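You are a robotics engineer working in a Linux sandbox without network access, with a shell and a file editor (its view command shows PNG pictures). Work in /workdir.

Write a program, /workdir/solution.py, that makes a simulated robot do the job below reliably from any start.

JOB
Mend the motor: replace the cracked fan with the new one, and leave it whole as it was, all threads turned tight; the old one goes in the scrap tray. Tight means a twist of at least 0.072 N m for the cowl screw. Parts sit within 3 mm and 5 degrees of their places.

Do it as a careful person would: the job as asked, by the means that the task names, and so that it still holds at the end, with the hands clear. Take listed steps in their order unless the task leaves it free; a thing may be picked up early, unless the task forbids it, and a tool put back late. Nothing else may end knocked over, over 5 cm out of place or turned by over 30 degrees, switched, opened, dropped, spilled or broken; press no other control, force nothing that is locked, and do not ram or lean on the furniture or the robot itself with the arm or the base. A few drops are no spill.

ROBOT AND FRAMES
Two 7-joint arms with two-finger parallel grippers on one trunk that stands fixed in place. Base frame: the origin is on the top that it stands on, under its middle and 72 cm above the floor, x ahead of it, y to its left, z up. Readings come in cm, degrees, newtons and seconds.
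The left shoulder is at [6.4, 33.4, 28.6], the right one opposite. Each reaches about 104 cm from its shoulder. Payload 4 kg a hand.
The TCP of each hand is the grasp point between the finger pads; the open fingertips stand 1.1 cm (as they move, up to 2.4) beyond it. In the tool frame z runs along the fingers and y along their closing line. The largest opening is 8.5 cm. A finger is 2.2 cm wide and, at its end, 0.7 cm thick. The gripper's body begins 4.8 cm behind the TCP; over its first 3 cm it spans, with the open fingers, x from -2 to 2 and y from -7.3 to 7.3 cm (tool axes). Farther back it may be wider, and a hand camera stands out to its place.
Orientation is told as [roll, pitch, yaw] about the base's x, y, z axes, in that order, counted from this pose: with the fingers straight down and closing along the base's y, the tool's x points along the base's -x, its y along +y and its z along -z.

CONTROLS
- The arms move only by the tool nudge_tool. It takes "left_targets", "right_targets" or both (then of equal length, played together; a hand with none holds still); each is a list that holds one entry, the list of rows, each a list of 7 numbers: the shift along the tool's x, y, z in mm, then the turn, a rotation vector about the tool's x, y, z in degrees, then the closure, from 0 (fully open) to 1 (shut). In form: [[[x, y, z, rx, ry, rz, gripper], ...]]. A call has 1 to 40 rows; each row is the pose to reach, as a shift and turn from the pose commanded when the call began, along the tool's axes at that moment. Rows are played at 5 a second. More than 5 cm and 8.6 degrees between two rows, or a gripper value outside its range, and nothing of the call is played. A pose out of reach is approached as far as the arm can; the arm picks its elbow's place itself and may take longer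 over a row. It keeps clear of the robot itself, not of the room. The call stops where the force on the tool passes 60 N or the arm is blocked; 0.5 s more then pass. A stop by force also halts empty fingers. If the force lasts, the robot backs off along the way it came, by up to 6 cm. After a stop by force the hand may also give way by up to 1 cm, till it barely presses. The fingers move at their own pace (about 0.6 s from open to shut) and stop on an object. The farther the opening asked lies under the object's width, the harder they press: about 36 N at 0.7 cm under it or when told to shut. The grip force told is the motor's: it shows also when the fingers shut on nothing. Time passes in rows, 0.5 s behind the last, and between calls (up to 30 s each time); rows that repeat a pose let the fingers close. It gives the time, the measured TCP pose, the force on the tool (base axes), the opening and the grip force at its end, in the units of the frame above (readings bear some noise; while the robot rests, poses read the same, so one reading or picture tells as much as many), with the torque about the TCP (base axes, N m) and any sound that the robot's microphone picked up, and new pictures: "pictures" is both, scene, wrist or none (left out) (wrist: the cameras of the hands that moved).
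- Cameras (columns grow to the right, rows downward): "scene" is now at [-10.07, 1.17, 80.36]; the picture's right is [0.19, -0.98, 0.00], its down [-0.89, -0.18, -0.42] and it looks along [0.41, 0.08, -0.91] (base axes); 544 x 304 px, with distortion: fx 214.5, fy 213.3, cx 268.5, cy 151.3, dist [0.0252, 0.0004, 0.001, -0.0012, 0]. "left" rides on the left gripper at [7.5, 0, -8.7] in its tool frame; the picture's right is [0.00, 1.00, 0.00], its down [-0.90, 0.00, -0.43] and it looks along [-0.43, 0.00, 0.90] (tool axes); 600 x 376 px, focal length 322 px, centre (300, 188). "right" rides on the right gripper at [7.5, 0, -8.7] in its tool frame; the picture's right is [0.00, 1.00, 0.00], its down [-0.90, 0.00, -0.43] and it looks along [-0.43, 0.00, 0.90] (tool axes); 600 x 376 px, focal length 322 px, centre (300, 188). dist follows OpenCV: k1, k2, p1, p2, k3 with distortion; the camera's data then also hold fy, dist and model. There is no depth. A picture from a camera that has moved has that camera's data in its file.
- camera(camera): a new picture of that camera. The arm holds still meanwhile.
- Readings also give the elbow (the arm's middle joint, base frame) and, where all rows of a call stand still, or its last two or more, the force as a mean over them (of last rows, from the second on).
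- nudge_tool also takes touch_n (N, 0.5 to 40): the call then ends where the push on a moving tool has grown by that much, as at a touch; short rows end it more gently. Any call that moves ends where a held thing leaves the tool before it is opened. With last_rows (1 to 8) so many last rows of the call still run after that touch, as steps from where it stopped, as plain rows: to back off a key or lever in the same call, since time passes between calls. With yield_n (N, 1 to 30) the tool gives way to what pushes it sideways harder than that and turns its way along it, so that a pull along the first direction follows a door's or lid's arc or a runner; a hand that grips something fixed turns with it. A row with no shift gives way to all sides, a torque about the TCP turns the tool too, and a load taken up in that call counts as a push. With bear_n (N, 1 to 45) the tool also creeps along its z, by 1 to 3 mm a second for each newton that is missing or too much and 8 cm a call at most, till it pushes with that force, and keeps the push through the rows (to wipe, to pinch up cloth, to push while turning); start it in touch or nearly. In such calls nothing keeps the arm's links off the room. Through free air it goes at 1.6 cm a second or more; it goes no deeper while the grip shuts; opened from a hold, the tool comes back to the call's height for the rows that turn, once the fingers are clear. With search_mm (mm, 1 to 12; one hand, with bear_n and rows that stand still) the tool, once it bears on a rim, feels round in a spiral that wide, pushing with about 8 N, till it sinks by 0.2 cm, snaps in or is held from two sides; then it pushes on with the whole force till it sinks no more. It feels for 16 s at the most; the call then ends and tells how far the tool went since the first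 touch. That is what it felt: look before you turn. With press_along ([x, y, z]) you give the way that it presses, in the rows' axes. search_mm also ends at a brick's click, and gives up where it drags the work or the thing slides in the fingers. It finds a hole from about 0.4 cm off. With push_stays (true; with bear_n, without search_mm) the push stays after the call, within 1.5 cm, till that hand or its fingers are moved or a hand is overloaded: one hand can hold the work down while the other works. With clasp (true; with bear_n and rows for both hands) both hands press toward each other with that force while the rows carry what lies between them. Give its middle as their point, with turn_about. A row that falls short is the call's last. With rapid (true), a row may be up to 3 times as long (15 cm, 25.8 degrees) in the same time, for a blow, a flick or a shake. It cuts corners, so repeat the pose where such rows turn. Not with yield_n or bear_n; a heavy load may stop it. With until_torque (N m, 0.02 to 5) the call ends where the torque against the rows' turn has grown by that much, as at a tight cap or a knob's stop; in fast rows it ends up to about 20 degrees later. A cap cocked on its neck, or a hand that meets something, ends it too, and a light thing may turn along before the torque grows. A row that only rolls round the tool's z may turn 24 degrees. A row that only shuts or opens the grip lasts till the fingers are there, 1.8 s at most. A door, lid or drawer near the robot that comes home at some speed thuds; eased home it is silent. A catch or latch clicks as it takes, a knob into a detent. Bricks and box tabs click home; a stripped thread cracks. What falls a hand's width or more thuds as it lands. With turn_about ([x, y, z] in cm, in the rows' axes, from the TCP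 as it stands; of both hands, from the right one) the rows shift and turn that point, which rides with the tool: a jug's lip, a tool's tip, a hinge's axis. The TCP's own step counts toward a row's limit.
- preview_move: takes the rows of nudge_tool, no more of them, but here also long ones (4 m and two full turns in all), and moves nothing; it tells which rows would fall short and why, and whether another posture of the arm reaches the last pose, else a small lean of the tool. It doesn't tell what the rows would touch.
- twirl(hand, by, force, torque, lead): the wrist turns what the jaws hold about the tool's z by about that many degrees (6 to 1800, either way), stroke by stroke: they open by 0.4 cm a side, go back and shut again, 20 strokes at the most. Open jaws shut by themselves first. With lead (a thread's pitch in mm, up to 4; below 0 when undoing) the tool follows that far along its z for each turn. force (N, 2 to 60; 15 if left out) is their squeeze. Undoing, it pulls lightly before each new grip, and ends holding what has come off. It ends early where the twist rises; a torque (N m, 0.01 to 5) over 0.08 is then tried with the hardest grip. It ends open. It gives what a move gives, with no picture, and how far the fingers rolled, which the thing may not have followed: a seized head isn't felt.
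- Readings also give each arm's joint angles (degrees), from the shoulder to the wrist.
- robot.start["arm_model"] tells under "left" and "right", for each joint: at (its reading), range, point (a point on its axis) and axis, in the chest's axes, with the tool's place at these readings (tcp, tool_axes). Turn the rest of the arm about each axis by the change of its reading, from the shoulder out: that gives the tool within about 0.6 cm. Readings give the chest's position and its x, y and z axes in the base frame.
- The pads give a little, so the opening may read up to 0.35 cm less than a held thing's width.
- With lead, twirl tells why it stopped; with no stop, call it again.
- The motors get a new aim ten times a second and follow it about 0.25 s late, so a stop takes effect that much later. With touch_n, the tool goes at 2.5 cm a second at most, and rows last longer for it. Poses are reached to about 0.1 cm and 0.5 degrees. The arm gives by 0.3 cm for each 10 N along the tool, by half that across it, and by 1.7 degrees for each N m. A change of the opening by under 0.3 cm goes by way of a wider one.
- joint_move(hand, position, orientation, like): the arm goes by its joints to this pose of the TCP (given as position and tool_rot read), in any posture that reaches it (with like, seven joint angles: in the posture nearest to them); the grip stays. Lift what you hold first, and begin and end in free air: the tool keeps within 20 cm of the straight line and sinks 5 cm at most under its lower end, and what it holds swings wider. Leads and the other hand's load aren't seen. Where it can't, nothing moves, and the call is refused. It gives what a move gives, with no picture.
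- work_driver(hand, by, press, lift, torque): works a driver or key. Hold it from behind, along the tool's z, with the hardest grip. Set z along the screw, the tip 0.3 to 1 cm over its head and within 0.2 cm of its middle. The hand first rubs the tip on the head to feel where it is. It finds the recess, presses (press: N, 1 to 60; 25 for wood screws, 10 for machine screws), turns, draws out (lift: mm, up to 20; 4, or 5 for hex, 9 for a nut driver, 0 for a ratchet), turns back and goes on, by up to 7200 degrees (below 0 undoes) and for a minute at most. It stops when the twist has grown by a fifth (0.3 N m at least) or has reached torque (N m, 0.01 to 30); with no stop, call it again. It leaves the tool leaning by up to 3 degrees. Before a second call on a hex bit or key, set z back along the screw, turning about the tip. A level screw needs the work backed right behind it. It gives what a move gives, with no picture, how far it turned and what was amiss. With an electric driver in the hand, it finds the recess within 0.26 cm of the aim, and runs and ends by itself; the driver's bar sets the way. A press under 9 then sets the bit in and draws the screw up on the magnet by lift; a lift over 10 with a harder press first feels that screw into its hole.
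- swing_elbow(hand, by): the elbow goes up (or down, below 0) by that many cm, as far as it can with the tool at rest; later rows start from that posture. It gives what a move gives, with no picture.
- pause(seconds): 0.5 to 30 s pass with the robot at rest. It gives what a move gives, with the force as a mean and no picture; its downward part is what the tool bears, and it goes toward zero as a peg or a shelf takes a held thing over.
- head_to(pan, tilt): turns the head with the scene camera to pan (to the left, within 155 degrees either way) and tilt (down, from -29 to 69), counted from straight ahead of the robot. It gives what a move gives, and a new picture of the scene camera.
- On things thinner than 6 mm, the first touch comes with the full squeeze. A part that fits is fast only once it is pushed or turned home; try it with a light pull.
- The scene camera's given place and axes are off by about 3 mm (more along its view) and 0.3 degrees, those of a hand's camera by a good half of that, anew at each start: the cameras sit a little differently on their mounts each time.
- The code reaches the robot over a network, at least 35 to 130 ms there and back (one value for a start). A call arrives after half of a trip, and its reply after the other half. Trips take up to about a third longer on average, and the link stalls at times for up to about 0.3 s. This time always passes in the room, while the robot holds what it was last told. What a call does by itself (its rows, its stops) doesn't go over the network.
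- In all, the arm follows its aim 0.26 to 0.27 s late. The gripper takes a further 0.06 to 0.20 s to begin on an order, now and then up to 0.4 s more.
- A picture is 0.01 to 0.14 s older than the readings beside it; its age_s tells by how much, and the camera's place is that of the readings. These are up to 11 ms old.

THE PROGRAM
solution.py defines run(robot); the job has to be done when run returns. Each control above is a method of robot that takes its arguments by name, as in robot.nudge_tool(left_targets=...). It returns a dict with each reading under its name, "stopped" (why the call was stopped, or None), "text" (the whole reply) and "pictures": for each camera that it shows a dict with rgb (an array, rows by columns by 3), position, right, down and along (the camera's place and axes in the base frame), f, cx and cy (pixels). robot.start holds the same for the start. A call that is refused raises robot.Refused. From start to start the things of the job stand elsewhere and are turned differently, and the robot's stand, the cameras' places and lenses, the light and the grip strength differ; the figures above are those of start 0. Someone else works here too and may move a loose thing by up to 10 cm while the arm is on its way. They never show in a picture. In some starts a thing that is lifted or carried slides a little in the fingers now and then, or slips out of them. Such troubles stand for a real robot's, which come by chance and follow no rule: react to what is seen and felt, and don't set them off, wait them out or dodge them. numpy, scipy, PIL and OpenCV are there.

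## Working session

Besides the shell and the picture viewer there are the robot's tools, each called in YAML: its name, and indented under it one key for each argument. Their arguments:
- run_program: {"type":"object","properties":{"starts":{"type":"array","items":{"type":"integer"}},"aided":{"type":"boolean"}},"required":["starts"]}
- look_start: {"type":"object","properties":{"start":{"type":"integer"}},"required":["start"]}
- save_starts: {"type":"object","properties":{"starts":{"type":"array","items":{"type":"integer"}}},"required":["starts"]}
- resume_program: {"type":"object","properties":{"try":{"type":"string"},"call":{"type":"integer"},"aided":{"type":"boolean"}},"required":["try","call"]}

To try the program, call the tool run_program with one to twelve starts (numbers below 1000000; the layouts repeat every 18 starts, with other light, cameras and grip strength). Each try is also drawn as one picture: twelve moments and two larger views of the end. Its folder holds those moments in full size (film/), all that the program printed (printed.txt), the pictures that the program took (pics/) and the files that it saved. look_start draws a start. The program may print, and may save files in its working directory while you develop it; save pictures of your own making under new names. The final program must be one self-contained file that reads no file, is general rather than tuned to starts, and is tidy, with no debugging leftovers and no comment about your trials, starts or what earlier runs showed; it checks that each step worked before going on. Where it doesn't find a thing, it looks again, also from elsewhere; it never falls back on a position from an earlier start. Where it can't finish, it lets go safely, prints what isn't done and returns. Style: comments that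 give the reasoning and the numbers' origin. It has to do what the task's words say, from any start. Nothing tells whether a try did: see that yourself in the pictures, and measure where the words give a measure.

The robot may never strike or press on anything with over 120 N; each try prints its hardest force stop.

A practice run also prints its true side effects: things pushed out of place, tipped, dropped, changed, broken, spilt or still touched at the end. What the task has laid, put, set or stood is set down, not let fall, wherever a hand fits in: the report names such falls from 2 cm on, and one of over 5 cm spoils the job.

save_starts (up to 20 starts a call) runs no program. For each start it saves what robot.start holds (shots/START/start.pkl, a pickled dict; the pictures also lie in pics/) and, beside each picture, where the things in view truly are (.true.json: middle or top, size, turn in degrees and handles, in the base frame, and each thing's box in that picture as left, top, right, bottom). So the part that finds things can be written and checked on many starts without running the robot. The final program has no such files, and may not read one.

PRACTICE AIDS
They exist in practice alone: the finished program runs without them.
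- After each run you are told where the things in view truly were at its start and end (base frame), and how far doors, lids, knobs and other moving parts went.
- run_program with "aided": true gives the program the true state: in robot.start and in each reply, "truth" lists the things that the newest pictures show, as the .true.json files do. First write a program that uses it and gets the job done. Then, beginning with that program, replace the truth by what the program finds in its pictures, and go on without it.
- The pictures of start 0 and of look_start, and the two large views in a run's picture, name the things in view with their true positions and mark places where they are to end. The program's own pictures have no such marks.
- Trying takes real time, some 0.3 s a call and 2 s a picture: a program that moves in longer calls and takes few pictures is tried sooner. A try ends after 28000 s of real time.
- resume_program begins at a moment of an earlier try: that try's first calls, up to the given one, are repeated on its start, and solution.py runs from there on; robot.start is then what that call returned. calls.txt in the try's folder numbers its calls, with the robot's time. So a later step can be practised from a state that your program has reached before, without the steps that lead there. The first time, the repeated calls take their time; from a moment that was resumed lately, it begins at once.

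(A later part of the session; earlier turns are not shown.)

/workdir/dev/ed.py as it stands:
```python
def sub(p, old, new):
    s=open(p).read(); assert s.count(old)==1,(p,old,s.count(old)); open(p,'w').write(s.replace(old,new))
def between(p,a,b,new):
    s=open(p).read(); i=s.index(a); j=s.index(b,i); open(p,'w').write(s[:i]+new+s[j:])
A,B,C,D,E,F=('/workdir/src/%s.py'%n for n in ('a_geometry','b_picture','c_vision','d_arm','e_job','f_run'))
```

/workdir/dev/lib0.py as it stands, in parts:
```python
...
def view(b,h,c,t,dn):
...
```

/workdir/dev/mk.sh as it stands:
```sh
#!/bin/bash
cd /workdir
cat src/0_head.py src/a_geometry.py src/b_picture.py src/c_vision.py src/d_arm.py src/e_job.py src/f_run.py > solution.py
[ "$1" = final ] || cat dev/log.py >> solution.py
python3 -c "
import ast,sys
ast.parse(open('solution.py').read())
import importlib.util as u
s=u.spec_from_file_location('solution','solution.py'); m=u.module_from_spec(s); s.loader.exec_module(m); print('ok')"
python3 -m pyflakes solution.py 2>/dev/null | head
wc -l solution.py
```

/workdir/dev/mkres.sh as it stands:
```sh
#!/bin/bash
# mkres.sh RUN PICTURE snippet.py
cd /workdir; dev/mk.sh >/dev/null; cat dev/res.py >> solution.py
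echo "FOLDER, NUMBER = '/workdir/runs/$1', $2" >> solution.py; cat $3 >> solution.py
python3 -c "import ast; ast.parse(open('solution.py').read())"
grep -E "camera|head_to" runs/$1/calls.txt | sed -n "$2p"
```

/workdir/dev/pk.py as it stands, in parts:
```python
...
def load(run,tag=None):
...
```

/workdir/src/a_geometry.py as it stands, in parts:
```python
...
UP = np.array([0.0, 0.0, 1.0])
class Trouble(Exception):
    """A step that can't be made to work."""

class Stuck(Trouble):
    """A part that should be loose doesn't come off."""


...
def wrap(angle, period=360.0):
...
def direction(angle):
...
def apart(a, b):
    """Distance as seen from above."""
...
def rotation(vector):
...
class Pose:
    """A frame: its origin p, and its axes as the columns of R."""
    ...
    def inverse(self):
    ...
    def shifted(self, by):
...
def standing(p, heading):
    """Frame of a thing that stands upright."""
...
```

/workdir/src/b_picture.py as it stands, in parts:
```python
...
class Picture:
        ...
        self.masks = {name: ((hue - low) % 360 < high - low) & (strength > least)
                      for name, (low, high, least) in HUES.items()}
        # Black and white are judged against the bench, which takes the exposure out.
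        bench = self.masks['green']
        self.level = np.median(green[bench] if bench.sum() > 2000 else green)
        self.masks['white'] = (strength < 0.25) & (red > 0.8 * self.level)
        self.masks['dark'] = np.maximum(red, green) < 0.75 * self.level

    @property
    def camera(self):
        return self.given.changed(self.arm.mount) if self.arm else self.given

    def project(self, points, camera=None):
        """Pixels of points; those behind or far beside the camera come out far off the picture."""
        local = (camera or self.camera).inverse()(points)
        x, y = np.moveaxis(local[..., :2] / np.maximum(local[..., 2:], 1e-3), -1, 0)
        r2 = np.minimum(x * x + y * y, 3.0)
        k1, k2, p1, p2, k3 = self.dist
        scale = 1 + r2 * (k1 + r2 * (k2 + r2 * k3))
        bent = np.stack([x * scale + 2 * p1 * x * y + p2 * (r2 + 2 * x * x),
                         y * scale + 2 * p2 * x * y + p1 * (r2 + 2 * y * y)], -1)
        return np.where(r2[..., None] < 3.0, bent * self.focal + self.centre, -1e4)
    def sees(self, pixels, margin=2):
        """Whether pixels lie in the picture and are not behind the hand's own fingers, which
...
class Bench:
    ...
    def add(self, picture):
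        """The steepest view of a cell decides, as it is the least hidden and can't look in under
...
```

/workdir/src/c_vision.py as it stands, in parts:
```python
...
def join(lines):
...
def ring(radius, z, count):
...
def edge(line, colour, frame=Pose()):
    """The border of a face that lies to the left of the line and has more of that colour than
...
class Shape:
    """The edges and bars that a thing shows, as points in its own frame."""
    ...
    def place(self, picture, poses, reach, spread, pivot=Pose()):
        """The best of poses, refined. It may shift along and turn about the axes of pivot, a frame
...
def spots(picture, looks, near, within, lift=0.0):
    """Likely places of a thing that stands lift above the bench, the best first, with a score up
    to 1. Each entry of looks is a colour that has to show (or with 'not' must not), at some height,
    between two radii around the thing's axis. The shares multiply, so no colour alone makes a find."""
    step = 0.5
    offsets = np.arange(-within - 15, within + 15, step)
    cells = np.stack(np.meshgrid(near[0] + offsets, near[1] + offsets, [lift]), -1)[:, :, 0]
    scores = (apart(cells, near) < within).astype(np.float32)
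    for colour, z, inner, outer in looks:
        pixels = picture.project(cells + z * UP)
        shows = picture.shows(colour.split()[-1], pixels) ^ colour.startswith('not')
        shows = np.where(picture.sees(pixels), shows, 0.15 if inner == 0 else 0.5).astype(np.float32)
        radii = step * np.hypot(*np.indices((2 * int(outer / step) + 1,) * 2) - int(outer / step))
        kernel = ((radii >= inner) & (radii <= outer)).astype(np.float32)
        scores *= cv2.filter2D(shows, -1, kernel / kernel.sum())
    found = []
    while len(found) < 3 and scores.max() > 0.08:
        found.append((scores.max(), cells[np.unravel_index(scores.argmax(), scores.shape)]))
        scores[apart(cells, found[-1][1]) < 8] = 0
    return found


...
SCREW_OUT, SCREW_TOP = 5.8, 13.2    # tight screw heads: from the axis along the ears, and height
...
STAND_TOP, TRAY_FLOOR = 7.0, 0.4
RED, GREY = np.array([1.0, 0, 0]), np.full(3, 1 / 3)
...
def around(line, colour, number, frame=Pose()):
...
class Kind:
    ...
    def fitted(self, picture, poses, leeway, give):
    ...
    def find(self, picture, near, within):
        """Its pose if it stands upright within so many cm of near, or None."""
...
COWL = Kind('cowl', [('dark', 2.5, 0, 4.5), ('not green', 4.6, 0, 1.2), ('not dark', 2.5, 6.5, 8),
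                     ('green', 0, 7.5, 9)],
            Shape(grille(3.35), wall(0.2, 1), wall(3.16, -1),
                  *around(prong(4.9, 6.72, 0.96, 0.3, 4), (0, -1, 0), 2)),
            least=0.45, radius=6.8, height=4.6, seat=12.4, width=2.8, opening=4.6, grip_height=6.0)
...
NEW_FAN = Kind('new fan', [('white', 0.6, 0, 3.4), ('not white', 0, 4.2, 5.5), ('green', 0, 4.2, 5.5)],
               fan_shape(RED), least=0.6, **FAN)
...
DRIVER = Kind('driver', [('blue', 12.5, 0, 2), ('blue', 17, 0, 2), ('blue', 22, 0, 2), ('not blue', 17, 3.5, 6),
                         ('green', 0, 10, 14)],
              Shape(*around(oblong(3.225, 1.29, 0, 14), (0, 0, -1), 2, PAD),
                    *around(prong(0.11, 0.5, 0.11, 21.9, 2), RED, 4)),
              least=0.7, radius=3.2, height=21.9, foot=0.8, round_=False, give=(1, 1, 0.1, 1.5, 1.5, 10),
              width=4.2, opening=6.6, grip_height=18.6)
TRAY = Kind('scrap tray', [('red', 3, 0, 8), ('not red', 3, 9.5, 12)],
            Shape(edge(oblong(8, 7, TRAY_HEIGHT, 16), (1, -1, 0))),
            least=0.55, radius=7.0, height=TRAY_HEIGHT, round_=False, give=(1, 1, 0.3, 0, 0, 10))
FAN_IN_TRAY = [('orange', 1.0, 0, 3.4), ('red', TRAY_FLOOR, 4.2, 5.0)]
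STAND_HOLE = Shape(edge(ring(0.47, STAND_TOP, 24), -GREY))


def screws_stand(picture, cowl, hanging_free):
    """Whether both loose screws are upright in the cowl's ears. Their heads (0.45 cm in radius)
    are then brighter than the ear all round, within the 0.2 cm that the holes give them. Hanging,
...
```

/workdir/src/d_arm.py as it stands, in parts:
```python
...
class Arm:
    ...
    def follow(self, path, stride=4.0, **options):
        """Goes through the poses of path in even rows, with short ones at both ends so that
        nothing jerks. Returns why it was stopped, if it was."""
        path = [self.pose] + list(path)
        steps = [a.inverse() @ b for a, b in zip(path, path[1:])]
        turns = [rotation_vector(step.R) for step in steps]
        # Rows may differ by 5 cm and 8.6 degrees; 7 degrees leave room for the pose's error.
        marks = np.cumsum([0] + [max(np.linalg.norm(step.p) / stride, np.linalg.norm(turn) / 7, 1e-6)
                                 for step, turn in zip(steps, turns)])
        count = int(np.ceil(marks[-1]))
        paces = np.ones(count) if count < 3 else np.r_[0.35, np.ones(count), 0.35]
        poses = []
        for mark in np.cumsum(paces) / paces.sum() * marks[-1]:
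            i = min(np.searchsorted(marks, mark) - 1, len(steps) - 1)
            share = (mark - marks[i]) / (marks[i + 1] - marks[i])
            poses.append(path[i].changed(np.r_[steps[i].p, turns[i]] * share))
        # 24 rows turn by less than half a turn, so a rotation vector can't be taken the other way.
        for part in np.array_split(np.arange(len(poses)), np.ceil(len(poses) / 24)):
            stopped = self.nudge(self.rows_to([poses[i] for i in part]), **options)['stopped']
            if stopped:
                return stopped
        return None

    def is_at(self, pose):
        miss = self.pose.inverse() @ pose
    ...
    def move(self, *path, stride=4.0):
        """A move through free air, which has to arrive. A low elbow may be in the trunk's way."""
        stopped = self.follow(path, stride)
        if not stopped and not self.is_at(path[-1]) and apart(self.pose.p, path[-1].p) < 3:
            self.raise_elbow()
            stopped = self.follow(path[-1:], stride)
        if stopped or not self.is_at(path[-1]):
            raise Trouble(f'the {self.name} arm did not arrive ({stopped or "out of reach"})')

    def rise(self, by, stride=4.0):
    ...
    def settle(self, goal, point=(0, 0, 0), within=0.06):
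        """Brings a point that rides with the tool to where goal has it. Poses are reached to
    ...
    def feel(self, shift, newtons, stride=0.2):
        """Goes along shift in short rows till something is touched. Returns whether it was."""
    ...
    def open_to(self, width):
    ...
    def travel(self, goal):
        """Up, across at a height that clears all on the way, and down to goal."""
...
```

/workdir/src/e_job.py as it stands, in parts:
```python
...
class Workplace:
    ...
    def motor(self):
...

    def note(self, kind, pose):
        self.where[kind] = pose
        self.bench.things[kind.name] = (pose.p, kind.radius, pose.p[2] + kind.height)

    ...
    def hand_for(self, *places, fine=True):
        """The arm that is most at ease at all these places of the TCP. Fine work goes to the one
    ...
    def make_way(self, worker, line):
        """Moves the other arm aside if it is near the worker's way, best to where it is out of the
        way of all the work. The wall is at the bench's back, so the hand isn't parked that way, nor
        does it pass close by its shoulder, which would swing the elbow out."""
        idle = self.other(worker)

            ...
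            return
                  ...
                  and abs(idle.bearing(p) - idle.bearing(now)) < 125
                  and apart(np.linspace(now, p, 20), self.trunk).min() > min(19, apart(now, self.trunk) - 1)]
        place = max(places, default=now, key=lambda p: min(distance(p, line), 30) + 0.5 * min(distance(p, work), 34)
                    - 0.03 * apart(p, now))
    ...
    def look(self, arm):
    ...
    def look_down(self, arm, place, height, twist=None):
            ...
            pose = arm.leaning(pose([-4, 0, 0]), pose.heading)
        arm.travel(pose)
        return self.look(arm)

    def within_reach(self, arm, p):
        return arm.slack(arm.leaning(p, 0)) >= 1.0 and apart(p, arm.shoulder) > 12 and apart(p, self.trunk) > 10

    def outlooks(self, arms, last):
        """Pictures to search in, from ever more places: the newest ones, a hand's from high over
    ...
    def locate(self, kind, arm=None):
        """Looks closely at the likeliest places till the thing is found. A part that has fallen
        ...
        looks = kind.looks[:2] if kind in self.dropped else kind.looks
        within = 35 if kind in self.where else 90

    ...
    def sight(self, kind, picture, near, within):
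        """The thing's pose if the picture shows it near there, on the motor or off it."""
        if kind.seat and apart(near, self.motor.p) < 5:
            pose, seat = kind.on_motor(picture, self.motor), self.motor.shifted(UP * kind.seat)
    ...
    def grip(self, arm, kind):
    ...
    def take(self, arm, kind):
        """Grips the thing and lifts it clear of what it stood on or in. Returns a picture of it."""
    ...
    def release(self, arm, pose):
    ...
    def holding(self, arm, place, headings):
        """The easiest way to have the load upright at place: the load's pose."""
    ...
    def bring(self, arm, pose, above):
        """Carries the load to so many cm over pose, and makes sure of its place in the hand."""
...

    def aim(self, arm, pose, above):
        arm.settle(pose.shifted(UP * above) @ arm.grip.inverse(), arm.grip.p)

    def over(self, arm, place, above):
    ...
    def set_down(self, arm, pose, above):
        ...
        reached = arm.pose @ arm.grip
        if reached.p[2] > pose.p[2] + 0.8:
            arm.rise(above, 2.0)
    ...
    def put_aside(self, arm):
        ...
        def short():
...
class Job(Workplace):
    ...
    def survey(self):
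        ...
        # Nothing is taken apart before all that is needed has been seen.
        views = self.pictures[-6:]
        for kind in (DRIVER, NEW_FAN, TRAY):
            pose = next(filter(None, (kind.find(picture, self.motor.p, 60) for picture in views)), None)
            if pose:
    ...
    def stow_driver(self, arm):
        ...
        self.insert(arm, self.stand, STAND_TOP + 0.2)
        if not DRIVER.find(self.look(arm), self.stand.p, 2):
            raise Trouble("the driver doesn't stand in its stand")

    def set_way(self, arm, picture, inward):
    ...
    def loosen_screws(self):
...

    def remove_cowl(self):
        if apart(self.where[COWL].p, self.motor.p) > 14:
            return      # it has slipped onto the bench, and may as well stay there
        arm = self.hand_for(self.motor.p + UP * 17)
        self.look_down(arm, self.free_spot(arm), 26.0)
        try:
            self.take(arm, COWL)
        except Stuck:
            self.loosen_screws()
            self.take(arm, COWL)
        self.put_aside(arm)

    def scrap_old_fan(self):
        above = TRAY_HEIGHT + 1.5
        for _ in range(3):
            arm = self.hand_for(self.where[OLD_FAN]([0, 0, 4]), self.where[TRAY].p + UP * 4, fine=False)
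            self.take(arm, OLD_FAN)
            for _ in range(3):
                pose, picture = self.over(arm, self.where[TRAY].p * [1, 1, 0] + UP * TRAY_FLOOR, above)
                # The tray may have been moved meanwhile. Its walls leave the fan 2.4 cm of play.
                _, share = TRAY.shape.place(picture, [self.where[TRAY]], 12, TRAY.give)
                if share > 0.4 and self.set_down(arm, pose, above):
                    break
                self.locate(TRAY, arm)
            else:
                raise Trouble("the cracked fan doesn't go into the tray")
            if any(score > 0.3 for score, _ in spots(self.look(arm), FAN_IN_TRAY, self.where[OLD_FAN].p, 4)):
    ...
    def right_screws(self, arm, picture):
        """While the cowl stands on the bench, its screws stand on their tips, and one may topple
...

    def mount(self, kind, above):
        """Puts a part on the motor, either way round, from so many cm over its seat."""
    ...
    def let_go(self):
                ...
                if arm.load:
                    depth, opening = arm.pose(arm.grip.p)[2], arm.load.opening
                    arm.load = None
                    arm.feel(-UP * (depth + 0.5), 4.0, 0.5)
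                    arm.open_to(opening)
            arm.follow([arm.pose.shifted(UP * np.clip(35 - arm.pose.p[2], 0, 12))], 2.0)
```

```bash
cd /workdir; cp -r src dev/src_v2; cat > dev/p.py <<'EOF'
from ed import *
# geometry
sub(A, '''class Stuck(Trouble):''', '''class Short(Trouble):
    """A pose that the arm doesn't get to."""


class Stuck(Trouble):''')
# vision
sub(C, '''    for colour, z, inner, outer in looks:
        pixels = picture.project(cells + z * UP)
        shows = picture.shows(colour.split()[-1], pixels) ^ colour.startswith('not')
        shows = np.where(picture.sees(pixels), shows, 0.15 if inner == 0 else 0.5).astype(np.float32)
''', '''    for number, (colour, z, inner, outer) in enumerate(looks):
        pixels = picture.project(cells + z * UP)
        shows = picture.shows(colour.split()[-1], pixels) ^ colour.startswith('not')
        # The first colour has to be in view. The others get some benefit of the doubt.
        unseen = 0.0 if number == 0 else 0.5 if inner else 0.15
        shows = np.where(picture.sees(pixels), shows, unseen).astype(np.float32)
''')
sub(C, '''STAND_HOLE = Shape(edge(ring(0.47, STAND_TOP, 24), -GREY))
''', '''STAND_HOLE = Shape(edge(ring(0.47, STAND_TOP, 24), -GREY))
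# The heads of the screws while they hang in the lifted cowl's ears.
HANGING_HEADS = Shape(*around(ring(0.4, 0, 24), GREY, 2, Pose([SCREW_OUT, 0, 0.75])))
COWL_DEPTH = 3.15                   # from the cowl's foot up to the underside of its grille
''')
# arm
sub(D, '''        if stopped or not self.is_at(path[-1]):
            raise Trouble(f'the {self.name} arm did not arrive ({stopped or "out of reach"})')
''', '''        if stopped:
            raise Trouble(f'the {self.name} arm was stopped ({stopped})')
        if not self.is_at(path[-1]):
            raise Short(f"the {self.name} arm doesn't get there")
''')
# job
sub(E, '''                  and apart(np.linspace(now, p, 20), self.trunk).min() > min(19, apart(now, self.trunk) - 1)]
''', '''                  and all(apart(np.linspace(now, p, 20), thing).min() > min(gap, apart(now, thing) - 1)
                          for thing, gap in ((self.trunk, 19), (worker.pose.p, 24)))]
''')
sub(E, '''        arm.travel(pose)
        return self.look(arm)

    def within_reach''', '''        try:
            arm.travel(pose)
        except (Short, self.robot.Refused):
            pass    # the view from where the hand got to may do as well
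        return self.look(arm)

    def within_reach''')
sub(E, "within = 35 if kind in self.where else 90", "within = 35 if kind.seat and kind in self.where else 90")
sub(E, '''        """The thing's pose if the picture shows it near there, on the motor or off it."""
''', '''        """The thing's pose if the picture shows it near there: on the motor, on the driver or
        on the bench."""
        if kind is COWL and apart(near, self.peg) < 3:
            pose = kind.fitted(picture, [standing(self.peg, 0)], 1.0, (0.5, 0.5, 0.3, 3, 3, 10))
            if pose:
                return pose
''')
sub(E, '''    def note(self, kind, pose):''', '''    @property
    def peg(self):
        """Where the cowl's foot is when it hangs over the top of the standing driver."""
        return self.where[DRIVER]([0, 0, DRIVER.height - COWL_DEPTH])

    def note(self, kind, pose):''')
sub(E, "if reached.p[2] > pose.p[2] + 0.8:", "if reached.p[2] > pose.p[2] + 2.0:     # a part that has swung in the fingers touches up to so much sooner")
sub(E, '''        views = self.pictures[-6:]
        for kind in (DRIVER, NEW_FAN, TRAY):
''', '''        calibration_views = self.pictures[-6:]
        for kind in (DRIVER, NEW_FAN, TRAY):
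            views = sorted(calibration_views, key=lambda picture: -max(
                [score for score, _ in spots(picture, kind.looks, self.motor.p, 60)], default=0))
''')
sub(E, '''        if not DRIVER.find(self.look(arm), self.stand.p, 2):
            raise Trouble("the driver doesn't stand in its stand")
''', '''        seen = DRIVER.find(self.look(arm), self.stand.p, 2)
        if not seen:
            raise Trouble("the driver doesn't stand in its stand")
        self.note(DRIVER, seen)
''')
between(E, "    def remove_cowl(self):", "    def scrap_old_fan", '''    def remove_cowl(self):
        arm = self.hand_for(self.where[COWL]([0, 0, COWL.grip_height]), self.peg + UP * COWL.grip_height)
        try:
            picture = self.take(arm, COWL)
        except Stuck:
            self.loosen_screws()
            picture = self.take(arm, COWL)
        self.right_screws(arm, picture)
        self.hang_up(arm)

    def hang_up(self, arm):
        """On the bench the cowl would push its screws up out of the ears, and they might topple.
        Over the top of the standing driver it hangs like a hat, with the screws free. A push of
        4 N would start the driver, so the last rows are very short."""
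        pose = self.holding(arm, self.peg, range(0, 360, 15))
        self.bring(arm, pose, COWL_DEPTH + 1.4)
        self.aim(arm, pose, COWL_DEPTH + 1.4)
        if arm.feel(-UP * (COWL_DEPTH + 1.0), 3.0, 0.4) or not arm.feel(-UP * 0.8, 1.5, 0.035):
            arm.rise(6.0, 2.0)      # the driver's top isn't where it was seen
            return self.put_aside(arm)
        self.release(arm, arm.pose @ arm.grip)
        if not self.sight(COWL, self.look(arm), self.peg, 3):
            self.dropped.add(COWL)
            self.locate(COWL, arm)

''')
sub(E, '''                    depth, opening = arm.pose(arm.grip.p)[2], arm.load.opening
                    arm.load = None
                    arm.feel(-UP * (depth + 0.5), 4.0, 0.5)
                    arm.open_to(opening)
''', '''                    kind, grip = arm.load, arm.grip
                    arm.load = None
                    arm.feel(-UP * (arm.pose(grip.p)[2] + 0.5), 4.0, 0.5)
                    self.note(kind, arm.pose @ grip)
                    self.dropped.add(kind)
                    arm.open_to(kind.opening)
''')
EOF
python3 dev/p.py && cat > dev/s10.py <<'EOF'
def tl(job):
    return [t.get('tilt') for t in job.readings.get('truth', []) if t['name'] == 'cowl screw']
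def tt(job, tag):
    print('TRUE', tag, tl(job), [(t['name'][:8], t['centre'], t['yaw'], t.get('tilt')) for t in job.readings.get('truth', []) if t['name'] in ('fan cowl', 'electric cross screwdriver')])
def snippet(job, arm):
    for i in range(8):
        job.hang_up(arm); tt(job, 'hung')
        job.take(arm, COWL)
EOF
dev/mkres.sh 024_start26 19 dev/s10.py
```

```text
82 171.9 s camera
```

resume_program:
  try: "024_start26"
  call: 82
  aided: true

```text
start 26: the program ran to its end; ended at 362 s after 142 calls; force stops 0; side effects: ret cowl is still touched; picture: runs/039_start26/film.png
truly, at the start (base frame, cm): new fan middle [34.0, -2.7, 1.1], turned -106.0 degrees; fan cowl middle [44.5, 19.1, 14.7], turned 45.0 degrees; cowl screw middle [40.4, 15.0, 12.5], turned 45.0 degrees; cowl screw middle [48.6, 23.2, 12.5], turned 45.0 degrees; cracked fan middle [44.5, 19.1, 14.0], turned 45.0 degrees; scrap tray top [21.0, 23.5, 0.4], turned -60.0 degrees; electric cross screwdriver middle [58.6, 43.2, 15.9], turned 45.0 degrees; way bar (green end pushed in: it drives in; red: o middle [58.3, 43.5, 10.8], slid to -0.5 (shut -0.5, open 0.5); scrap tray middle [21.0, 23.5, 2.0], turned 30.0 degrees; leaflet middle [22.0, 57.2, 13.3], turned 46.0 degrees; electric cross screwdriver shaft middle [58.7, 43.2, 5.5], turned to -0.0 degrees (shut 0.0, open 360.0)
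truly, at the end (base frame, cm): new fan middle [34.0, -2.7, 1.1], turned -106.0 degrees; fan cowl middle [58.7, 43.3, 26.9], turned 105.0 degrees; cowl screw middle [60.2, 37.6, 24.7], turned 140.0 degrees; cowl screw middle [57.1, 48.8, 24.6], turned -139.0 degrees; cracked fan middle [44.5, 19.1, 14.0], turned 45.0 degrees; scrap tray top [21.0, 23.5, 0.4], turned -60.0 degrees; electric cross screwdriver middle [58.3, 43.1, 15.9], turned 46.0 degrees; leaflet middle [22.0, 57.2, 13.3], turned 46.0 degrees
truly, parts that move: way bar (green end pushed in: it drives in; red: o slides from -5 (shut) to 5 (open) mm: -5 at the start, -5 to -5 on the way, -5 at the end; electric cross screwdriver shaft turns from 0 (shut) to 360 (open) degrees: -0 at the start, -0 to 8521.3 on the way, 8521.3 at the end
TRUE hung [2, 2] [('fan cowl', [58.5, 43.1, 21.9], 105.0, 2), ('electric', [58.5, 42.9, 15.9], 45.0, 2)]
TRUE hung [2, 2] [('fan cowl', [58.7, 42.9, 21.9], 105.0, 2), ('electric', [58.4, 43.0, 15.9], 45.0, 2)]
TRUE hung [2, 2] [('fan cowl', [58.6, 43.0, 21.9], 105.0, 2), ('electric', [58.3, 43.1, 15.9], 45.0, 2)]
TRUE hung [2, 2] [('fan cowl', [58.7, 43.0, 21.9], 105.0, 2), ('electric', [58.3, 43.1, 15.9], 45.0, 2)]
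TRUE hung [2, 2] [('fan cowl', [58.7, 43.1, 21.9], 105.0, 2), ('electric', [58.4, 43.0, 15.9], 45.0, 2)]
TRUE hung [2, 2] [('fan cowl', [58.6, 42.9, 21.9], 105.0, 2), ('electric', [58.3, 43.1, 15.9], 45.0, 2)]
TRUE hung [2, 2] [('fan cowl', [58.6, 43.1, 21.9], 105.0, 2), ('electric', [58.3, 43.1, 15.9], 45.0, 2)]
TRUE hung [2, 2] [('fan cowl', [58.7, 43.2, 21.9], 105.0, 2), ('electric', [58.3, 43.1, 15.9], 46.0, 2)]
    held cowl: [ 0.03  0.01 -0.09] h0.1 l[0.04 0.04]
```

```bash
cd /workdir; grep -E "stop:" runs/039_start26/log.txt | cut -c1-30,95-200
```

```text
    stop: stopped in row 4 (le the c [58.44 43.07 25.52] [0.8 0.4 0.4]
    stop: stopped in row 3 (le the c [58.75 42.9  25.59] [-0.6  0.3 -0.5]
    stop: stopped in row 13 (l; the  [58.65 43.04 25.63] [ 0.1 -0.6  0.7]
    stop: stopped in row 11 (l; the  [58.72 42.93 25.57] [0.2 0.6 0. ]
    stop: stopped in row 2 (le the c [58.76 43.1  25.6 ] [-0.6  0.3  0.3]
    stop: stopped in row 10 (l; the  [58.68 42.88 25.71] [1.4 0.4 0. ]
    stop: stopped in row 12 (l; the  [58.66 43.05 25.66] [0.4 0.4 0.1]
    stop: stopped in row 3 (le the c [58.69 43.21 25.64] [ 0.5 -0.4  0.9]
```

```bash
cd /workdir; cat > dev/s10.py <<'EOF'
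def snippet(job, arm):
    arm.rise(5)
    for n in (1.0, 1.5, 2.0):
        out = []
        for i in range(8):
            z = arm.pose.p[2]; t = arm.feel(-UP * 0.8, n, 0.035); out.append((t, round(z - arm.pose.p[2], 2))); arm.rise(0.8)
        print('TRUE', n, out)
    pose = job.holding(arm, job.peg, range(0, 360, 15))
    for i in range(8):
        job.bring(arm, pose, 4.55); job.aim(arm, pose, 4.55); z0 = arm.pose.p[2]
        t1 = arm.feel(-UP * 4.15, 3.0, 0.4); z1 = arm.pose.p[2]
        t2 = arm.feel(-UP * 0.8, 2.0, 0.035); z2 = arm.pose.p[2]
        print('TRUE', job.peg, arm.grip.p, z0, t1, z1, t2, z2, (job.readings['stopped'] or '')[:20], [(t['yaw']) for t in job.readings.get('truth', []) if t['name'] in ('electric cross screwdriver',)])
        arm.rise(4.5)
EOF
dev/mkres.sh 024_start26 19 dev/s10.py
```

```text
82 171.9 s camera
```

resume_program:
  try: "024_start26"
  call: 82
  aided: true

```text
start 26: the program ran to its end; ended at 441 s after 142 calls; force stops 0; side effects: ret cowl is still touched; picture: runs/040_start26/film.png
truly, at the start (base frame, cm): new fan middle [34.0, -2.7, 1.1], turned -106.0 degrees; fan cowl middle [44.5, 19.1, 14.7], turned 45.0 degrees; cowl screw middle [40.4, 15.0, 12.5], turned 45.0 degrees; cowl screw middle [48.6, 23.2, 12.5], turned 45.0 degrees; cracked fan middle [44.5, 19.1, 14.0], turned 45.0 degrees; scrap tray top [21.0, 23.5, 0.4], turned -60.0 degrees; electric cross screwdriver middle [58.6, 43.2, 15.9], turned 45.0 degrees; way bar (green end pushed in: it drives in; red: o middle [58.3, 43.5, 10.8], slid to -0.5 (shut -0.5, open 0.5); scrap tray middle [21.0, 23.5, 2.0], turned 30.0 degrees; leaflet middle [22.0, 57.2, 13.3], turned 46.0 degrees; electric cross screwdriver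 shaft middle [58.7, 43.2, 5.5], turned to -0.0 degrees (shut 0.0, open 360.0)
truly, at the end (base frame, cm): new fan middle [34.0, -2.7, 1.1], turned -106.0 degrees; fan cowl middle [58.6, 43.0, 26.2], turned 105.0 degrees; cowl screw middle [60.0, 37.3, 24.0], turned 139.0 degrees; cowl screw middle [57.1, 48.5, 24.0], turned -140.0 degrees; cracked fan middle [44.5, 19.1, 14.0], turned 45.0 degrees; scrap tray top [21.0, 23.5, 0.4], turned -60.0 degrees; electric cross screwdriver middle [58.5, 42.9, 15.9], turned -116.0 degrees; leaflet middle [22.0, 57.2, 13.3], turned 46.0 degrees
truly, parts that move: way bar (green end pushed in: it drives in; red: o slides from -5 (shut) to 5 (open) mm: -5 at the start, -5 to -5 on the way, -5 at the end; electric cross screwdriver shaft turns from 0 (shut) to 360 (open) degrees: -0 at the start, -0 to 8521.3 on the way, 8521.3 at the end
TRUE 1.0 [(False, np.float64(0.78)), (False, np.float64(0.75)), (False, np.float64(0.81)), (False, np.float64(0.66)), (False, np.float64(0.74)), (False, np.float64(0.75)), (False, np.float64(0.78)), (
TRUE 1.5 [(False, np.float64(0.84)), (False, np.float64(0.86)), (False, np.float64(0.82)), (False, np.float64(0.79)), (False, np.float64(0.87)), (False, np.float64(0.88)), (False, np.float64(0.84)), (
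TRUE 2.0 [(False, np.float64(0.84)), (False, np.float64(0.79)), (False, np.float64(0.72)), (False, np.float64(0.79)), (False, np.float64(0.81)), (False, np.float64(0.78)), (False, np.float64(0.72)), (
TRUE [58.68 43.09 19.55] [ 0.01 -0.02  5.94] 30.04 False 25.79 True 25.53 stopped in row 13 (l [45.0]
TRUE [58.68 43.09 19.55] [-0.03 -0.    5.94] 30.09 False 25.9 True 25.51 stopped in row 5 (le [6.0]
TRUE [58.68 43.09 19.55] [-0.03 -0.01  5.99] 30.12 False 25.9 True 25.53 stopped in row 13 (l [-30.0]
TRUE [58.68 43.09 19.55] [-0.02  0.02  5.96] 29.97 False 25.74 True 25.51 stopped in row 11 (l [-30.0]
TRUE [58.68 43.09 19.55] [-0.04 -0.01  5.96] 30.03 False 25.86 True 25.53 stopped in row 3 (le [-69.0]
TRUE [58.68 43.09 19.55] [-0.02 -0.07  5.97] 30.1 False 25.81 True 25.56 stopped in row 3 (le [-94.0]
TRUE [58.68 43.09 19.55] [-0.01  0.    6.02] 30.13 False 26.0 True 25.53 stopped in row 4 (le [-116.0]
TRUE [58.68 43.09 19.55] [-0.02 -0.03  5.94] 30.04 False 25.72 True 25.54 stopped in row 13 (l [-116.0]
```

```bash
cd /workdir; cat > dev/p.py <<'EOF'
from ed import *
sub(E, "not arm.feel(-UP * 0.8, 1.5, 0.035)", "not arm.feel(-UP * 0.8, 1.0, 0.04)")
sub(E, '''    def aim(self, arm, pose, above):
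        arm.settle(pose.shifted(UP * above) @ arm.grip.inverse(), arm.grip.p)
''', '''    def aim(self, arm, pose, above, within=0.06):
        arm.settle(pose.shifted(UP * above) @ arm.grip.inverse(), arm.grip.p, within)
''')
sub(E, '''    def mount(self, kind, above):''', '''    def start_screws(self, arm, picture, seat, above):
        """Lowers the cowl till its hanging screws stand in their threads. They find these only from
        within 0.2 cm, and a long move may end that far off. So the aim is taken anew after each
        short step while the tips come down, which they do 0.6 to 0.7 cm before the cowl does."""
        cowl = arm.pose @ arm.grip
        heads, share = HANGING_HEADS.place(picture, [cowl], 4, (0.3, 0.3, 0, 0, 0, 0))
        # The screws' play in the ears (0.07 cm) against the error of seeing it (0.05 cm) gives 2/3.
        aim = seat.shifted((cowl.p - heads.p) * 2 / 3 * (share > 0.5))
        self.aim(arm, aim, above)
        if not arm.feel(-UP * (above - 1.2), 4.0, 0.3):
            for height in (0.95, 0.8, 0.65, 0.5):
                self.aim(arm, aim, height, within=0.04)

    def mount(self, kind, above):''')
EOF
python3 dev/p.py && cat > dev/s10.py <<'EOF'
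def sc(job):
    out = []
    for t in job.readings.get('truth', []):
        if t['name'] == 'cowl screw':
            p = job.motor.inverse()(t['centre']); out.append((np.sign(p[0]), '%+.2f %+.2f %.1f t%d' % (p[0] - 5.8 * np.sign(p[0]), p[1], p[2], t['tilt'])))
    return ' ; '.join(s for _, s in sorted(out))
def snippet(job, arm):
    seat = job.holding(arm, job.motor.p + UP * COWL.seat, job.motor.heading + np.array([0, 180]))
    for i in range(24):
        if i % 4 == 3:
            level = arm.pose.shifted(UP * 3); arm.move(level, level @ Pose(R=rotation(8 * direction(i * 50))), level)
        pic = job.bring(arm, seat, 3.8)
        cowl = arm.pose @ arm.grip
        heads, share = HANGING_HEADS.place(pic, [cowl], 4, (0.3, 0.3, 0, 0, 0, 0))
        t0 = job.readings['time_s']
        job.start_screws(arm, pic, seat, 3.8)
        at = job.motor.inverse() @ arm.pose @ arm.grip
        s = 'I %d heads %s %.2f %.0fs at %s | %s' % (i, job.motor.R.T @ (heads.p - cowl.p), share, job.readings['time_s'] - t0, at.p, sc(job))
        arm.feel(-UP * 1.0, 4.0)
        at = job.motor.inverse() @ arm.pose @ arm.grip
        s += ' || %s h%.1f %s' % (at.p, wrap(at.heading, 180), sc(job))
        arm.rise(2.0, 0.3); arm.rise(1.8)
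        print(s, '| up', [t['tilt'] for t in job.readings['truth'] if t['name'] == 'cowl screw'])
        if any(t['tilt'] > 25 for t in job.readings['truth'] if t['name'] == 'cowl screw'): print('FAILED', i); job.look(arm); break
EOF
dev/mkres.sh 024_start26 19 dev/s10.py
```

```text
82 171.9 s camera
```

resume_program:
  try: "024_start26"
  call: 82
  aided: true

```text
start 26: the program ran to its end; ended at 574 s after 385 calls; force stops 0; side effects: none; picture: runs/041_start26/film.png
truly, at the start (base frame, cm): new fan middle [34.0, -2.7, 1.1], turned -106.0 degrees; fan cowl middle [44.5, 19.1, 14.7], turned 45.0 degrees; cowl screw middle [40.4, 15.0, 12.5], turned 45.0 degrees; cowl screw middle [48.6, 23.2, 12.5], turned 45.0 degrees; cracked fan middle [44.5, 19.1, 14.0], turned 45.0 degrees; scrap tray top [21.0, 23.5, 0.4], turned -60.0 degrees; electric cross screwdriver middle [58.6, 43.2, 15.9], turned 45.0 degrees; way bar (green end pushed in: it drives in; red: o middle [58.3, 43.5, 10.8], slid to -0.5 (shut -0.5, open 0.5); scrap tray middle [21.0, 23.5, 2.0], turned 30.0 degrees; leaflet middle [22.0, 57.2, 13.3], turned 46.0 degrees; electric cross screwdriver shaft middle [58.7, 43.2, 5.5], turned to -0.0 degrees (shut 0.0, open 360.0)
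truly, at the end (base frame, cm): new fan middle [34.0, -2.7, 1.1], turned -106.0 degrees; fan cowl middle [44.5, 19.0, 14.7], turned 45.0 degrees; cowl screw middle [40.4, 15.0, 13.0], turned 129.0 degrees; cowl screw middle [48.6, 23.2, 13.0], turned 170.0 degrees; cracked fan middle [44.5, 19.1, 14.0], turned 45.0 degrees; scrap tray top [21.0, 23.5, 0.4], turned -60.0 degrees; electric cross screwdriver middle [58.5, 42.9, 15.9], turned 45.0 degrees; scrap tray middle [21.0, 23.5, 2.0], turned 30.0 degrees; electric cross screwdriver shaft middle [58.7, 43.1, 5.5], turned to 8521.3 degrees (shut 0.0, open 360.0); leaflet middle [22.0, 57.2, 13.3], turned 46.0 degrees
truly, parts that move: way bar (green end pushed in: it drives in; red: o slides from -5 (shut) to 5 (open) mm: -5 at the start, -5 to -5 on the way, -5 at the end; electric cross screwdriver shaft turns from 0 (shut) to 360 (open) degrees: -0 at the start, -0 to 8521.3 on the way, 8521.3 at the end
<run_path>.Slipped: the cowl slipped out of the fingers
```

```bash
cd /workdir; grep -E "^I " runs/041_start26/log.txt | cut -c1-220
```

```text
I 0 heads [-0.13  0.09  0.  ] 0.65 19s at [ 0.08 -0.06 12.83] | -0.04 +0.03 13.0 t0 ; -0.04 +0.05 13.0 t0 || [ 0.08 -0.05 12.42] h-0.0 -0.04 +0.03 13.0 t0 ; -0.04 +0.05 13.0 t0 | up [2, 2]
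I 1 heads [-0.14 -0.03  0.  ] 0.56 19s at [ 0.06  0.05 13.08] | -0.04 +0.03 13.2 t1 ; -0.04 +0.05 13.2 t1 || [ 0.02 -0.02 12.43] h-0.1 +0.03 -0.04 13.0 t0 ; +0.03 -0.02 13.0 t0 | up [0, 0]
I 2 heads [-0.17 -0.13 -0.  ] 0.54 22s at [ 0.07  0.19 12.82] | +0.17 -0.18 13.1 t6 ; +0.03 -0.02 13.0 t0 || [-0.06  0.01 12.53] h-0.1 -0.04 +0.03 13.0 t0 ; +0.03 -0.02 13.0 t0 | up [1, 1]
I 3 heads [ 0.01 -0.08 -0.  ] 0.54 8s at [-0.02  0.05 12.97] | +0.03 -0.04 13.2 t1 ; -0.04 +0.05 13.0 t0 || [-0.05 -0.05 12.38] h-0.2 -0.04 +0.03 13.0 t0 ; -0.04 +0.05 13.0 t0 | up [1, 1]
I 4 heads [-0.04 -0.1  -0.  ] 0.77 26s at [ 0.11  0.07 12.85] | +0.03 -0.04 13.0 t0 ; +0.03 -0.02 13.0 t1 || [ 0.09 -0.06 12.42] h0.0 +0.03 -0.04 13.0 t0 ; +0.03 -0.02 13.0 t0 | up [1, 1]
I 5 heads [-0.16 -0.16 -0.  ] 0.45 21s at [-0.03 -0.02 12.86] | -0.04 +0.03 13.0 t0 ; -0.04 +0.05 13.1 t2 || [-0.1   0.11 12.57] h-0.0 -0.04 +0.03 13.0 t0 ; -0.04 +0.05 13.0 t0 | up [4, 4]
I 6 heads [0.21 0.13 0.  ] 0.23 26s at [ 0.04  0.   13.03] | +0.03 -0.04 13.0 t0 ; -0.04 +0.05 13.2 t2 || [-0.03 -0.02 12.65] h0.0 +0.03 -0.04 13.0 t0 ; -0.04 +0.05 13.0 t0 | up [1, 1]
I 7 heads [ 0.12 -0.19 -0.  ] 0.31 13s at [-0.01 -0.01 12.85] | -0.04 +0.03 13.0 t0 ; -0.04 +0.05 13.0 t0 || [-0.06  0.03 12.44] h-0.1 -0.04 +0.03 13.0 t0 ; -0.04 +0.05 13.0 t0 | up [1, 1]
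I 8 heads [ 0.1  -0.21 -0.  ] 0.41 21s at [-0.02  0.01 12.88] | -0.04 +0.03 13.0 t0 ; +0.03 -0.02 13.1 t1 || [ 0.03 -0.06 12.36] h0.3 -0.04 +0.03 13.0 t0 ; -0.04 +0.05 13.0 t0 | up [1, 1]
I 9 heads [ 0.01 -0.01 -0.  ] 0.53 24s at [ 0.06 -0.1  12.99] | +0.03 -0.04 13.3 t2 ; -0.04 +0.05 13.0 t0 || [ 0.04 -0.11 12.42] h-0.2 -0.04 +0.03 13.0 t0 ; +0.03 -0.02 13.0 t0 | up [1, 1]
I 10 heads [-0.17  0.05 -0.  ] 0.63 17s at [ 0.12 -0.02 12.91] | +0.03 -0.04 13.0 t0 ; +0.03 -0.02 13.1 t1 || [ 0.06 -0.08 12.4 ] h0.1 +0.03 -0.04 13.0 t0 ; -0.04 +0.05 13.0 t0 | up [1, 1]
I 11 heads [-0.18  0.07  0.  ] 0.75 11s at [ 0.1  -0.06 12.86] | -0.04 +0.03 13.0 t0 ; -0.04 +0.05 13.0 t0 || [ 0.14 -0.08 12.64] h0.1 -0.04 +0.03 13.0 t0 ; -0.04 +0.05 13.0 t0 | up [1, 1]
I 12 heads [-0.17 -0.16 -0.01] 0.57 15s at [ 0.08  0.11 12.87] | -0.04 +0.03 13.0 t0 ; -0.04 +0.05 13.0 t0 || [ 0.18  0.11 12.64] h-0.2 +0.03 -0.04 13.0 t0 ; +0.03 -0.02 13.0 t0 | up [1, 1]
I 13 heads [-0.07 -0.17  0.  ] 0.61 14s at [ 0.12  0.13 12.85] | +0.03 -0.04 13.1 t1 ; -0.04 +0.05 13.0 t0 || [ 0.08  0.09 12.46] h0.2 +0.03 -0.04 13.0 t0 ; -0.04 +0.05 13.0 t0 | up [2, 2]
I 14 heads [-0.04 -0.16  0.  ] 0.61 18s at [ 0.06  0.13 12.88] | -0.11 +0.10 13.1 t7 ; -0.04 +0.05 13.0 t0 || [ 0.07  0.03 12.42] h0.2 -0.04 +0.03 13.0 t0 ; -0.04 +0.05 13.0 t0 | up [2, 2]
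```

```bash
cd /workdir; cat dev/t22.py dev/t23.py | head -70; cat dev/t19.py; cat dev/stub.py
```

```text
from base import *
rows=pickle.load(open('/workdir/dev/heads2.pkl','rb'))
def frame(r):
    h=Pose(*r['hand']); return standing(r['est'][0],h.heading)   # x toward the camera, y along the ears
for r in rows:
    r['pic']=Picture(r['data'],FakeArm(r['mount'],r['width'])); F=frame(r); r['F']=F
    r['Sl']=np.array(sorted(F.inverse()(r['S']),key=lambda p:p[1]))
if __name__=='__main__':
  for bg in ('bench','motor'):
    R=[r for r in rows if r['bg']==bg]
    for key in ('est','prior'):
        e=np.array([r['F'].inverse()(Pose(*r[key])([0,0,2.3]))-r['F'].inverse()(r['C']['centre']) for r in R])
        s=np.array([r['F'].inverse()(Pose(*r[key])([0,0,0]))-r['Sl'].mean(0) for r in R])
        l=np.array([r['F'].R.T@Pose(*r[key]).lean for r in R])
        print(bg,key,len(R),'centre',e.mean(0),e.std(0),'| foot-screws',s.mean(0),s.std(0),'| lean',l.mean(0)[:2],l.std(0)[:2])
    print(' screw spread',np.std([r['Sl'][1]-r['Sl'][0] for r in R],0)/2,np.mean([r['Sl'][1]-r['Sl'][0] for r in R],0)/2)
from t22 import *
st=np.arange(-0.3,0.301,0.025); G=np.stack(np.meshgrid(st,st,[0]),-1).reshape(-1,1,3)
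def ratio(a,b,q,top,soft):
    def f(r,side):
        c=Pose(*r['est']); pic=r['pic']; base=np.array([side*5.8,0,top])
        I=[pic.colours(pic.project(c(base+G+ring(x,0,24)[0]))).mean(-1)+.02 for x in (a,b)]
        L=np.log(I[0]/I[1]); v=np.quantile(L,q,axis=1) if q else np.minimum(L,0.8).mean(1)
        w=np.maximum(v-(v.max()-soft),0); return c(base+(w@G[:,0])/w.sum()), v.max()
    return f
def edgefit(rad,top):
    H=Shape(edge(ring(rad,0,24),GREY))
    def f(r,side):
        p,s=H.place(r['pic'],[Pose(*r['est'])@Pose([side*5.8,0,top])],4,(0.3,0.3,0,0,0,0)); return p.p,s
    return f
M={'none':lambda r,s:(Pose(*r['est'])([s*5.8,0,.75]),1)}
for top in (0.75,):
  for q,soft in ((0.2,0.15),(0.2,0.3),(0.4,0.2),(0,0.1)): M['ratio q%s s%s t%s'%(q,soft,top)]=ratio(.3,.52,q,top,soft)
  M['ratio .33 .5']=ratio(.33,.5,.2,top,.2)
  for rad in (0.4,0.44): M['edge %s %s'%(rad,top)]=edgefit(rad,top)
for name,f in M.items():
    E=[]
    for r in rows:
        P=np.array(sorted([r['F'].inverse()(f(r,s)[0]) for s in (1,-1)],key=lambda p:p[1])); E.append((P-r['Sl'])[:,:2])
    E=np.array(E); mid=E.mean(1); dif=(E[:,1]-E[:,0])/2
    print('%-26s mid %s %s max %.2f | dif %s %s'%(name,mid.mean(0),mid.std(0),np.linalg.norm(mid,axis=1).max(),dif.mean(0),dif.std(0)))
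from base import *
run=sys.argv[1]; ids=[int(x) for x in sys.argv[2].split(',')]; ims=[]
for d in load(run):
    if int(d['file'][-3:]) not in ids: continue
    pic=pic_of(d,d['mount']); m=Pose(*d['where']['motor'])
    if d['load']: g=COWL.held(pic,tool(d),Pose(*d['grip'])); c=tool(d)@g; top=.75
    else: c=COWL.on_motor(pic,m) if apart(tool(d).p,m.p)<5 else COWL.find(pic,d['where']['cowl'][0],3); top=1.3
    P=sorted([pic.project(c([s*5.8,0,top])) for s in (1,-1)],key=lambda p:p[0])
    for p in P: ims.append(zoom(d,p[0],p[1],40,40,4.5,[((0,0,255),p)]))
sheet(ims,8)

import pickle, os
np.set_printoptions(precision=2, suppress=True, linewidth=200)
NAMES = {COWL: 'fan cowl', OLD_FAN: 'cracked fan', NEW_FAN: 'new fan', DRIVER: 'electric cross screwdriver'}
class Aided(Job):
    T = {}; n = 0
    def call(self, control, **a):
        r = Job.call(self, control, **a)
        self.reply = r
        if control == 'joint_move': print('   straightened', a['hand'], r[a['hand'] + '_joint angles'])
        for t in r.get('truth', []): self.T[t['name']] = t
        if 'out of reach' in r.get('text', '') or 'short' in r.get('text', ''):
            print('!!', control, [l[:200] for l in r['text'].split('\n') if 'reach' in l or 'short' in l])
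        return r
    def keep(self, cam, tag, arm=None):
        r = self.reply; self.n += 1
        pickle.dump(dict(tag=tag, cam=cam, data=r['pictures'][cam], truth=r.get('truth'), T=dict(self.T),
                         read={k: v for k, v in self.readings.items() if k not in ('pictures', 'truth', 'text')},
                         grip=None if arm is None or arm.grip is None else (arm.grip.p, arm.grip.R)), open('p%03d.pkl' % self.n, 'wb'))
    def look(self, arm, tag=''):
        p = Job.look(self, arm, tag); self.keep(arm.name, tag, arm)
        print('%3d %3.0fs %s %s q' % (self.n, self.readings['time_s'], arm.name[0], tag), arm.read('joint angles').round().astype(int))
        return p
    def true(self, kind):
        t = self.T[NAMES[kind]]; c = np.array(t['centre'])
        return standing(c - UP * (15.1 if kind is DRIVER else kind.height / 2), t['yaw'])
    def find(self, kind, picture, near):
        if kind is DRIVER:
            d = self.true(kind); return standing(self.motor([27, 7.1, 0.8]), d.heading)
        return self.true(kind)
    def find_tray(self, picture=None):
        t = self.T['scrap tray']; p = np.array(t.get('top', t.get('centre'))) * [1, 1, 0]
        self.bench.things['tray'] = (p, 6, 4.0)
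        return standing(p, t['yaw'])
    def held(self, arm, picture):
        g = arm.pose.inverse() @ self.true(arm.load); d = arm.grip.inverse() @ g
        if np.linalg.norm(d.p) > 0.35 or self.T[NAMES[arm.load]]['tilt'] > 1: print('   moved in hand', d.p, self.T[NAMES[arm.load]]['tilt'])
        return arm.grip
    def survey(self):
        for t in self.robot.start['truth']: self.T[t['name']] = t
        self.reply = self.robot.start
        self.bench.add(Picture(self.robot.start['pictures']['scene'])); self.keep('scene', 'start')
        for pan in (60, -60):
            r = self.call('head_to', pan=pan, tilt=65); self.bench.add(Picture(r['pictures']['scene'])); self.keep('scene', 'pan')
        c = self.true(COWL); self.motor = standing(c.p * [1, 1, 0], c.heading)
        self.bench.things['motor'] = (self.motor.p, 8.0, 17.0)
        self.bench.things['box'] = (self.motor([0, 7, 0]), 5.0, 13.0)
        self.note(DRIVER, standing(self.motor([27, 7.1, 0.8]), c.heading))
        arm = self.hand_for(self.motor.p + UP * 17, self.where[DRIVER].p + UP * 18.6)
        b = arm.bearing(self.motor.p)
        for z, tw in ((45, 0), (45, 120), (31, 120), (31, 0), (31, -120), (45, -120)):
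            arm.travel(arm.leaning(self.motor.p + UP * z, b + tw)); self.look(arm, 'motor')
        arm.calibrated = True
        for k in (NEW_FAN,): self.note(k, self.true(k))
        self.tray = self.find_tray()
        h = self.bench.heights(); cv2.imwrite('map.png', np.hstack([self.bench.bare * 255, h * 9]).astype(np.uint8))
def run(robot):
    job = Aided(robot)
    try: job.run()
    except (Trouble, Slipped) as e:
        import traceback; print(traceback.format_exc()[-600:]); print(job.readings['text'][-900:])
        for a in job.arms: job.look(a, 'trouble')
    h = job.bench.heights(); cv2.imwrite('map2.png', np.hstack([job.bench.bare * 255, h * 9]).astype(np.uint8))
    print(' ' * 2000)
```

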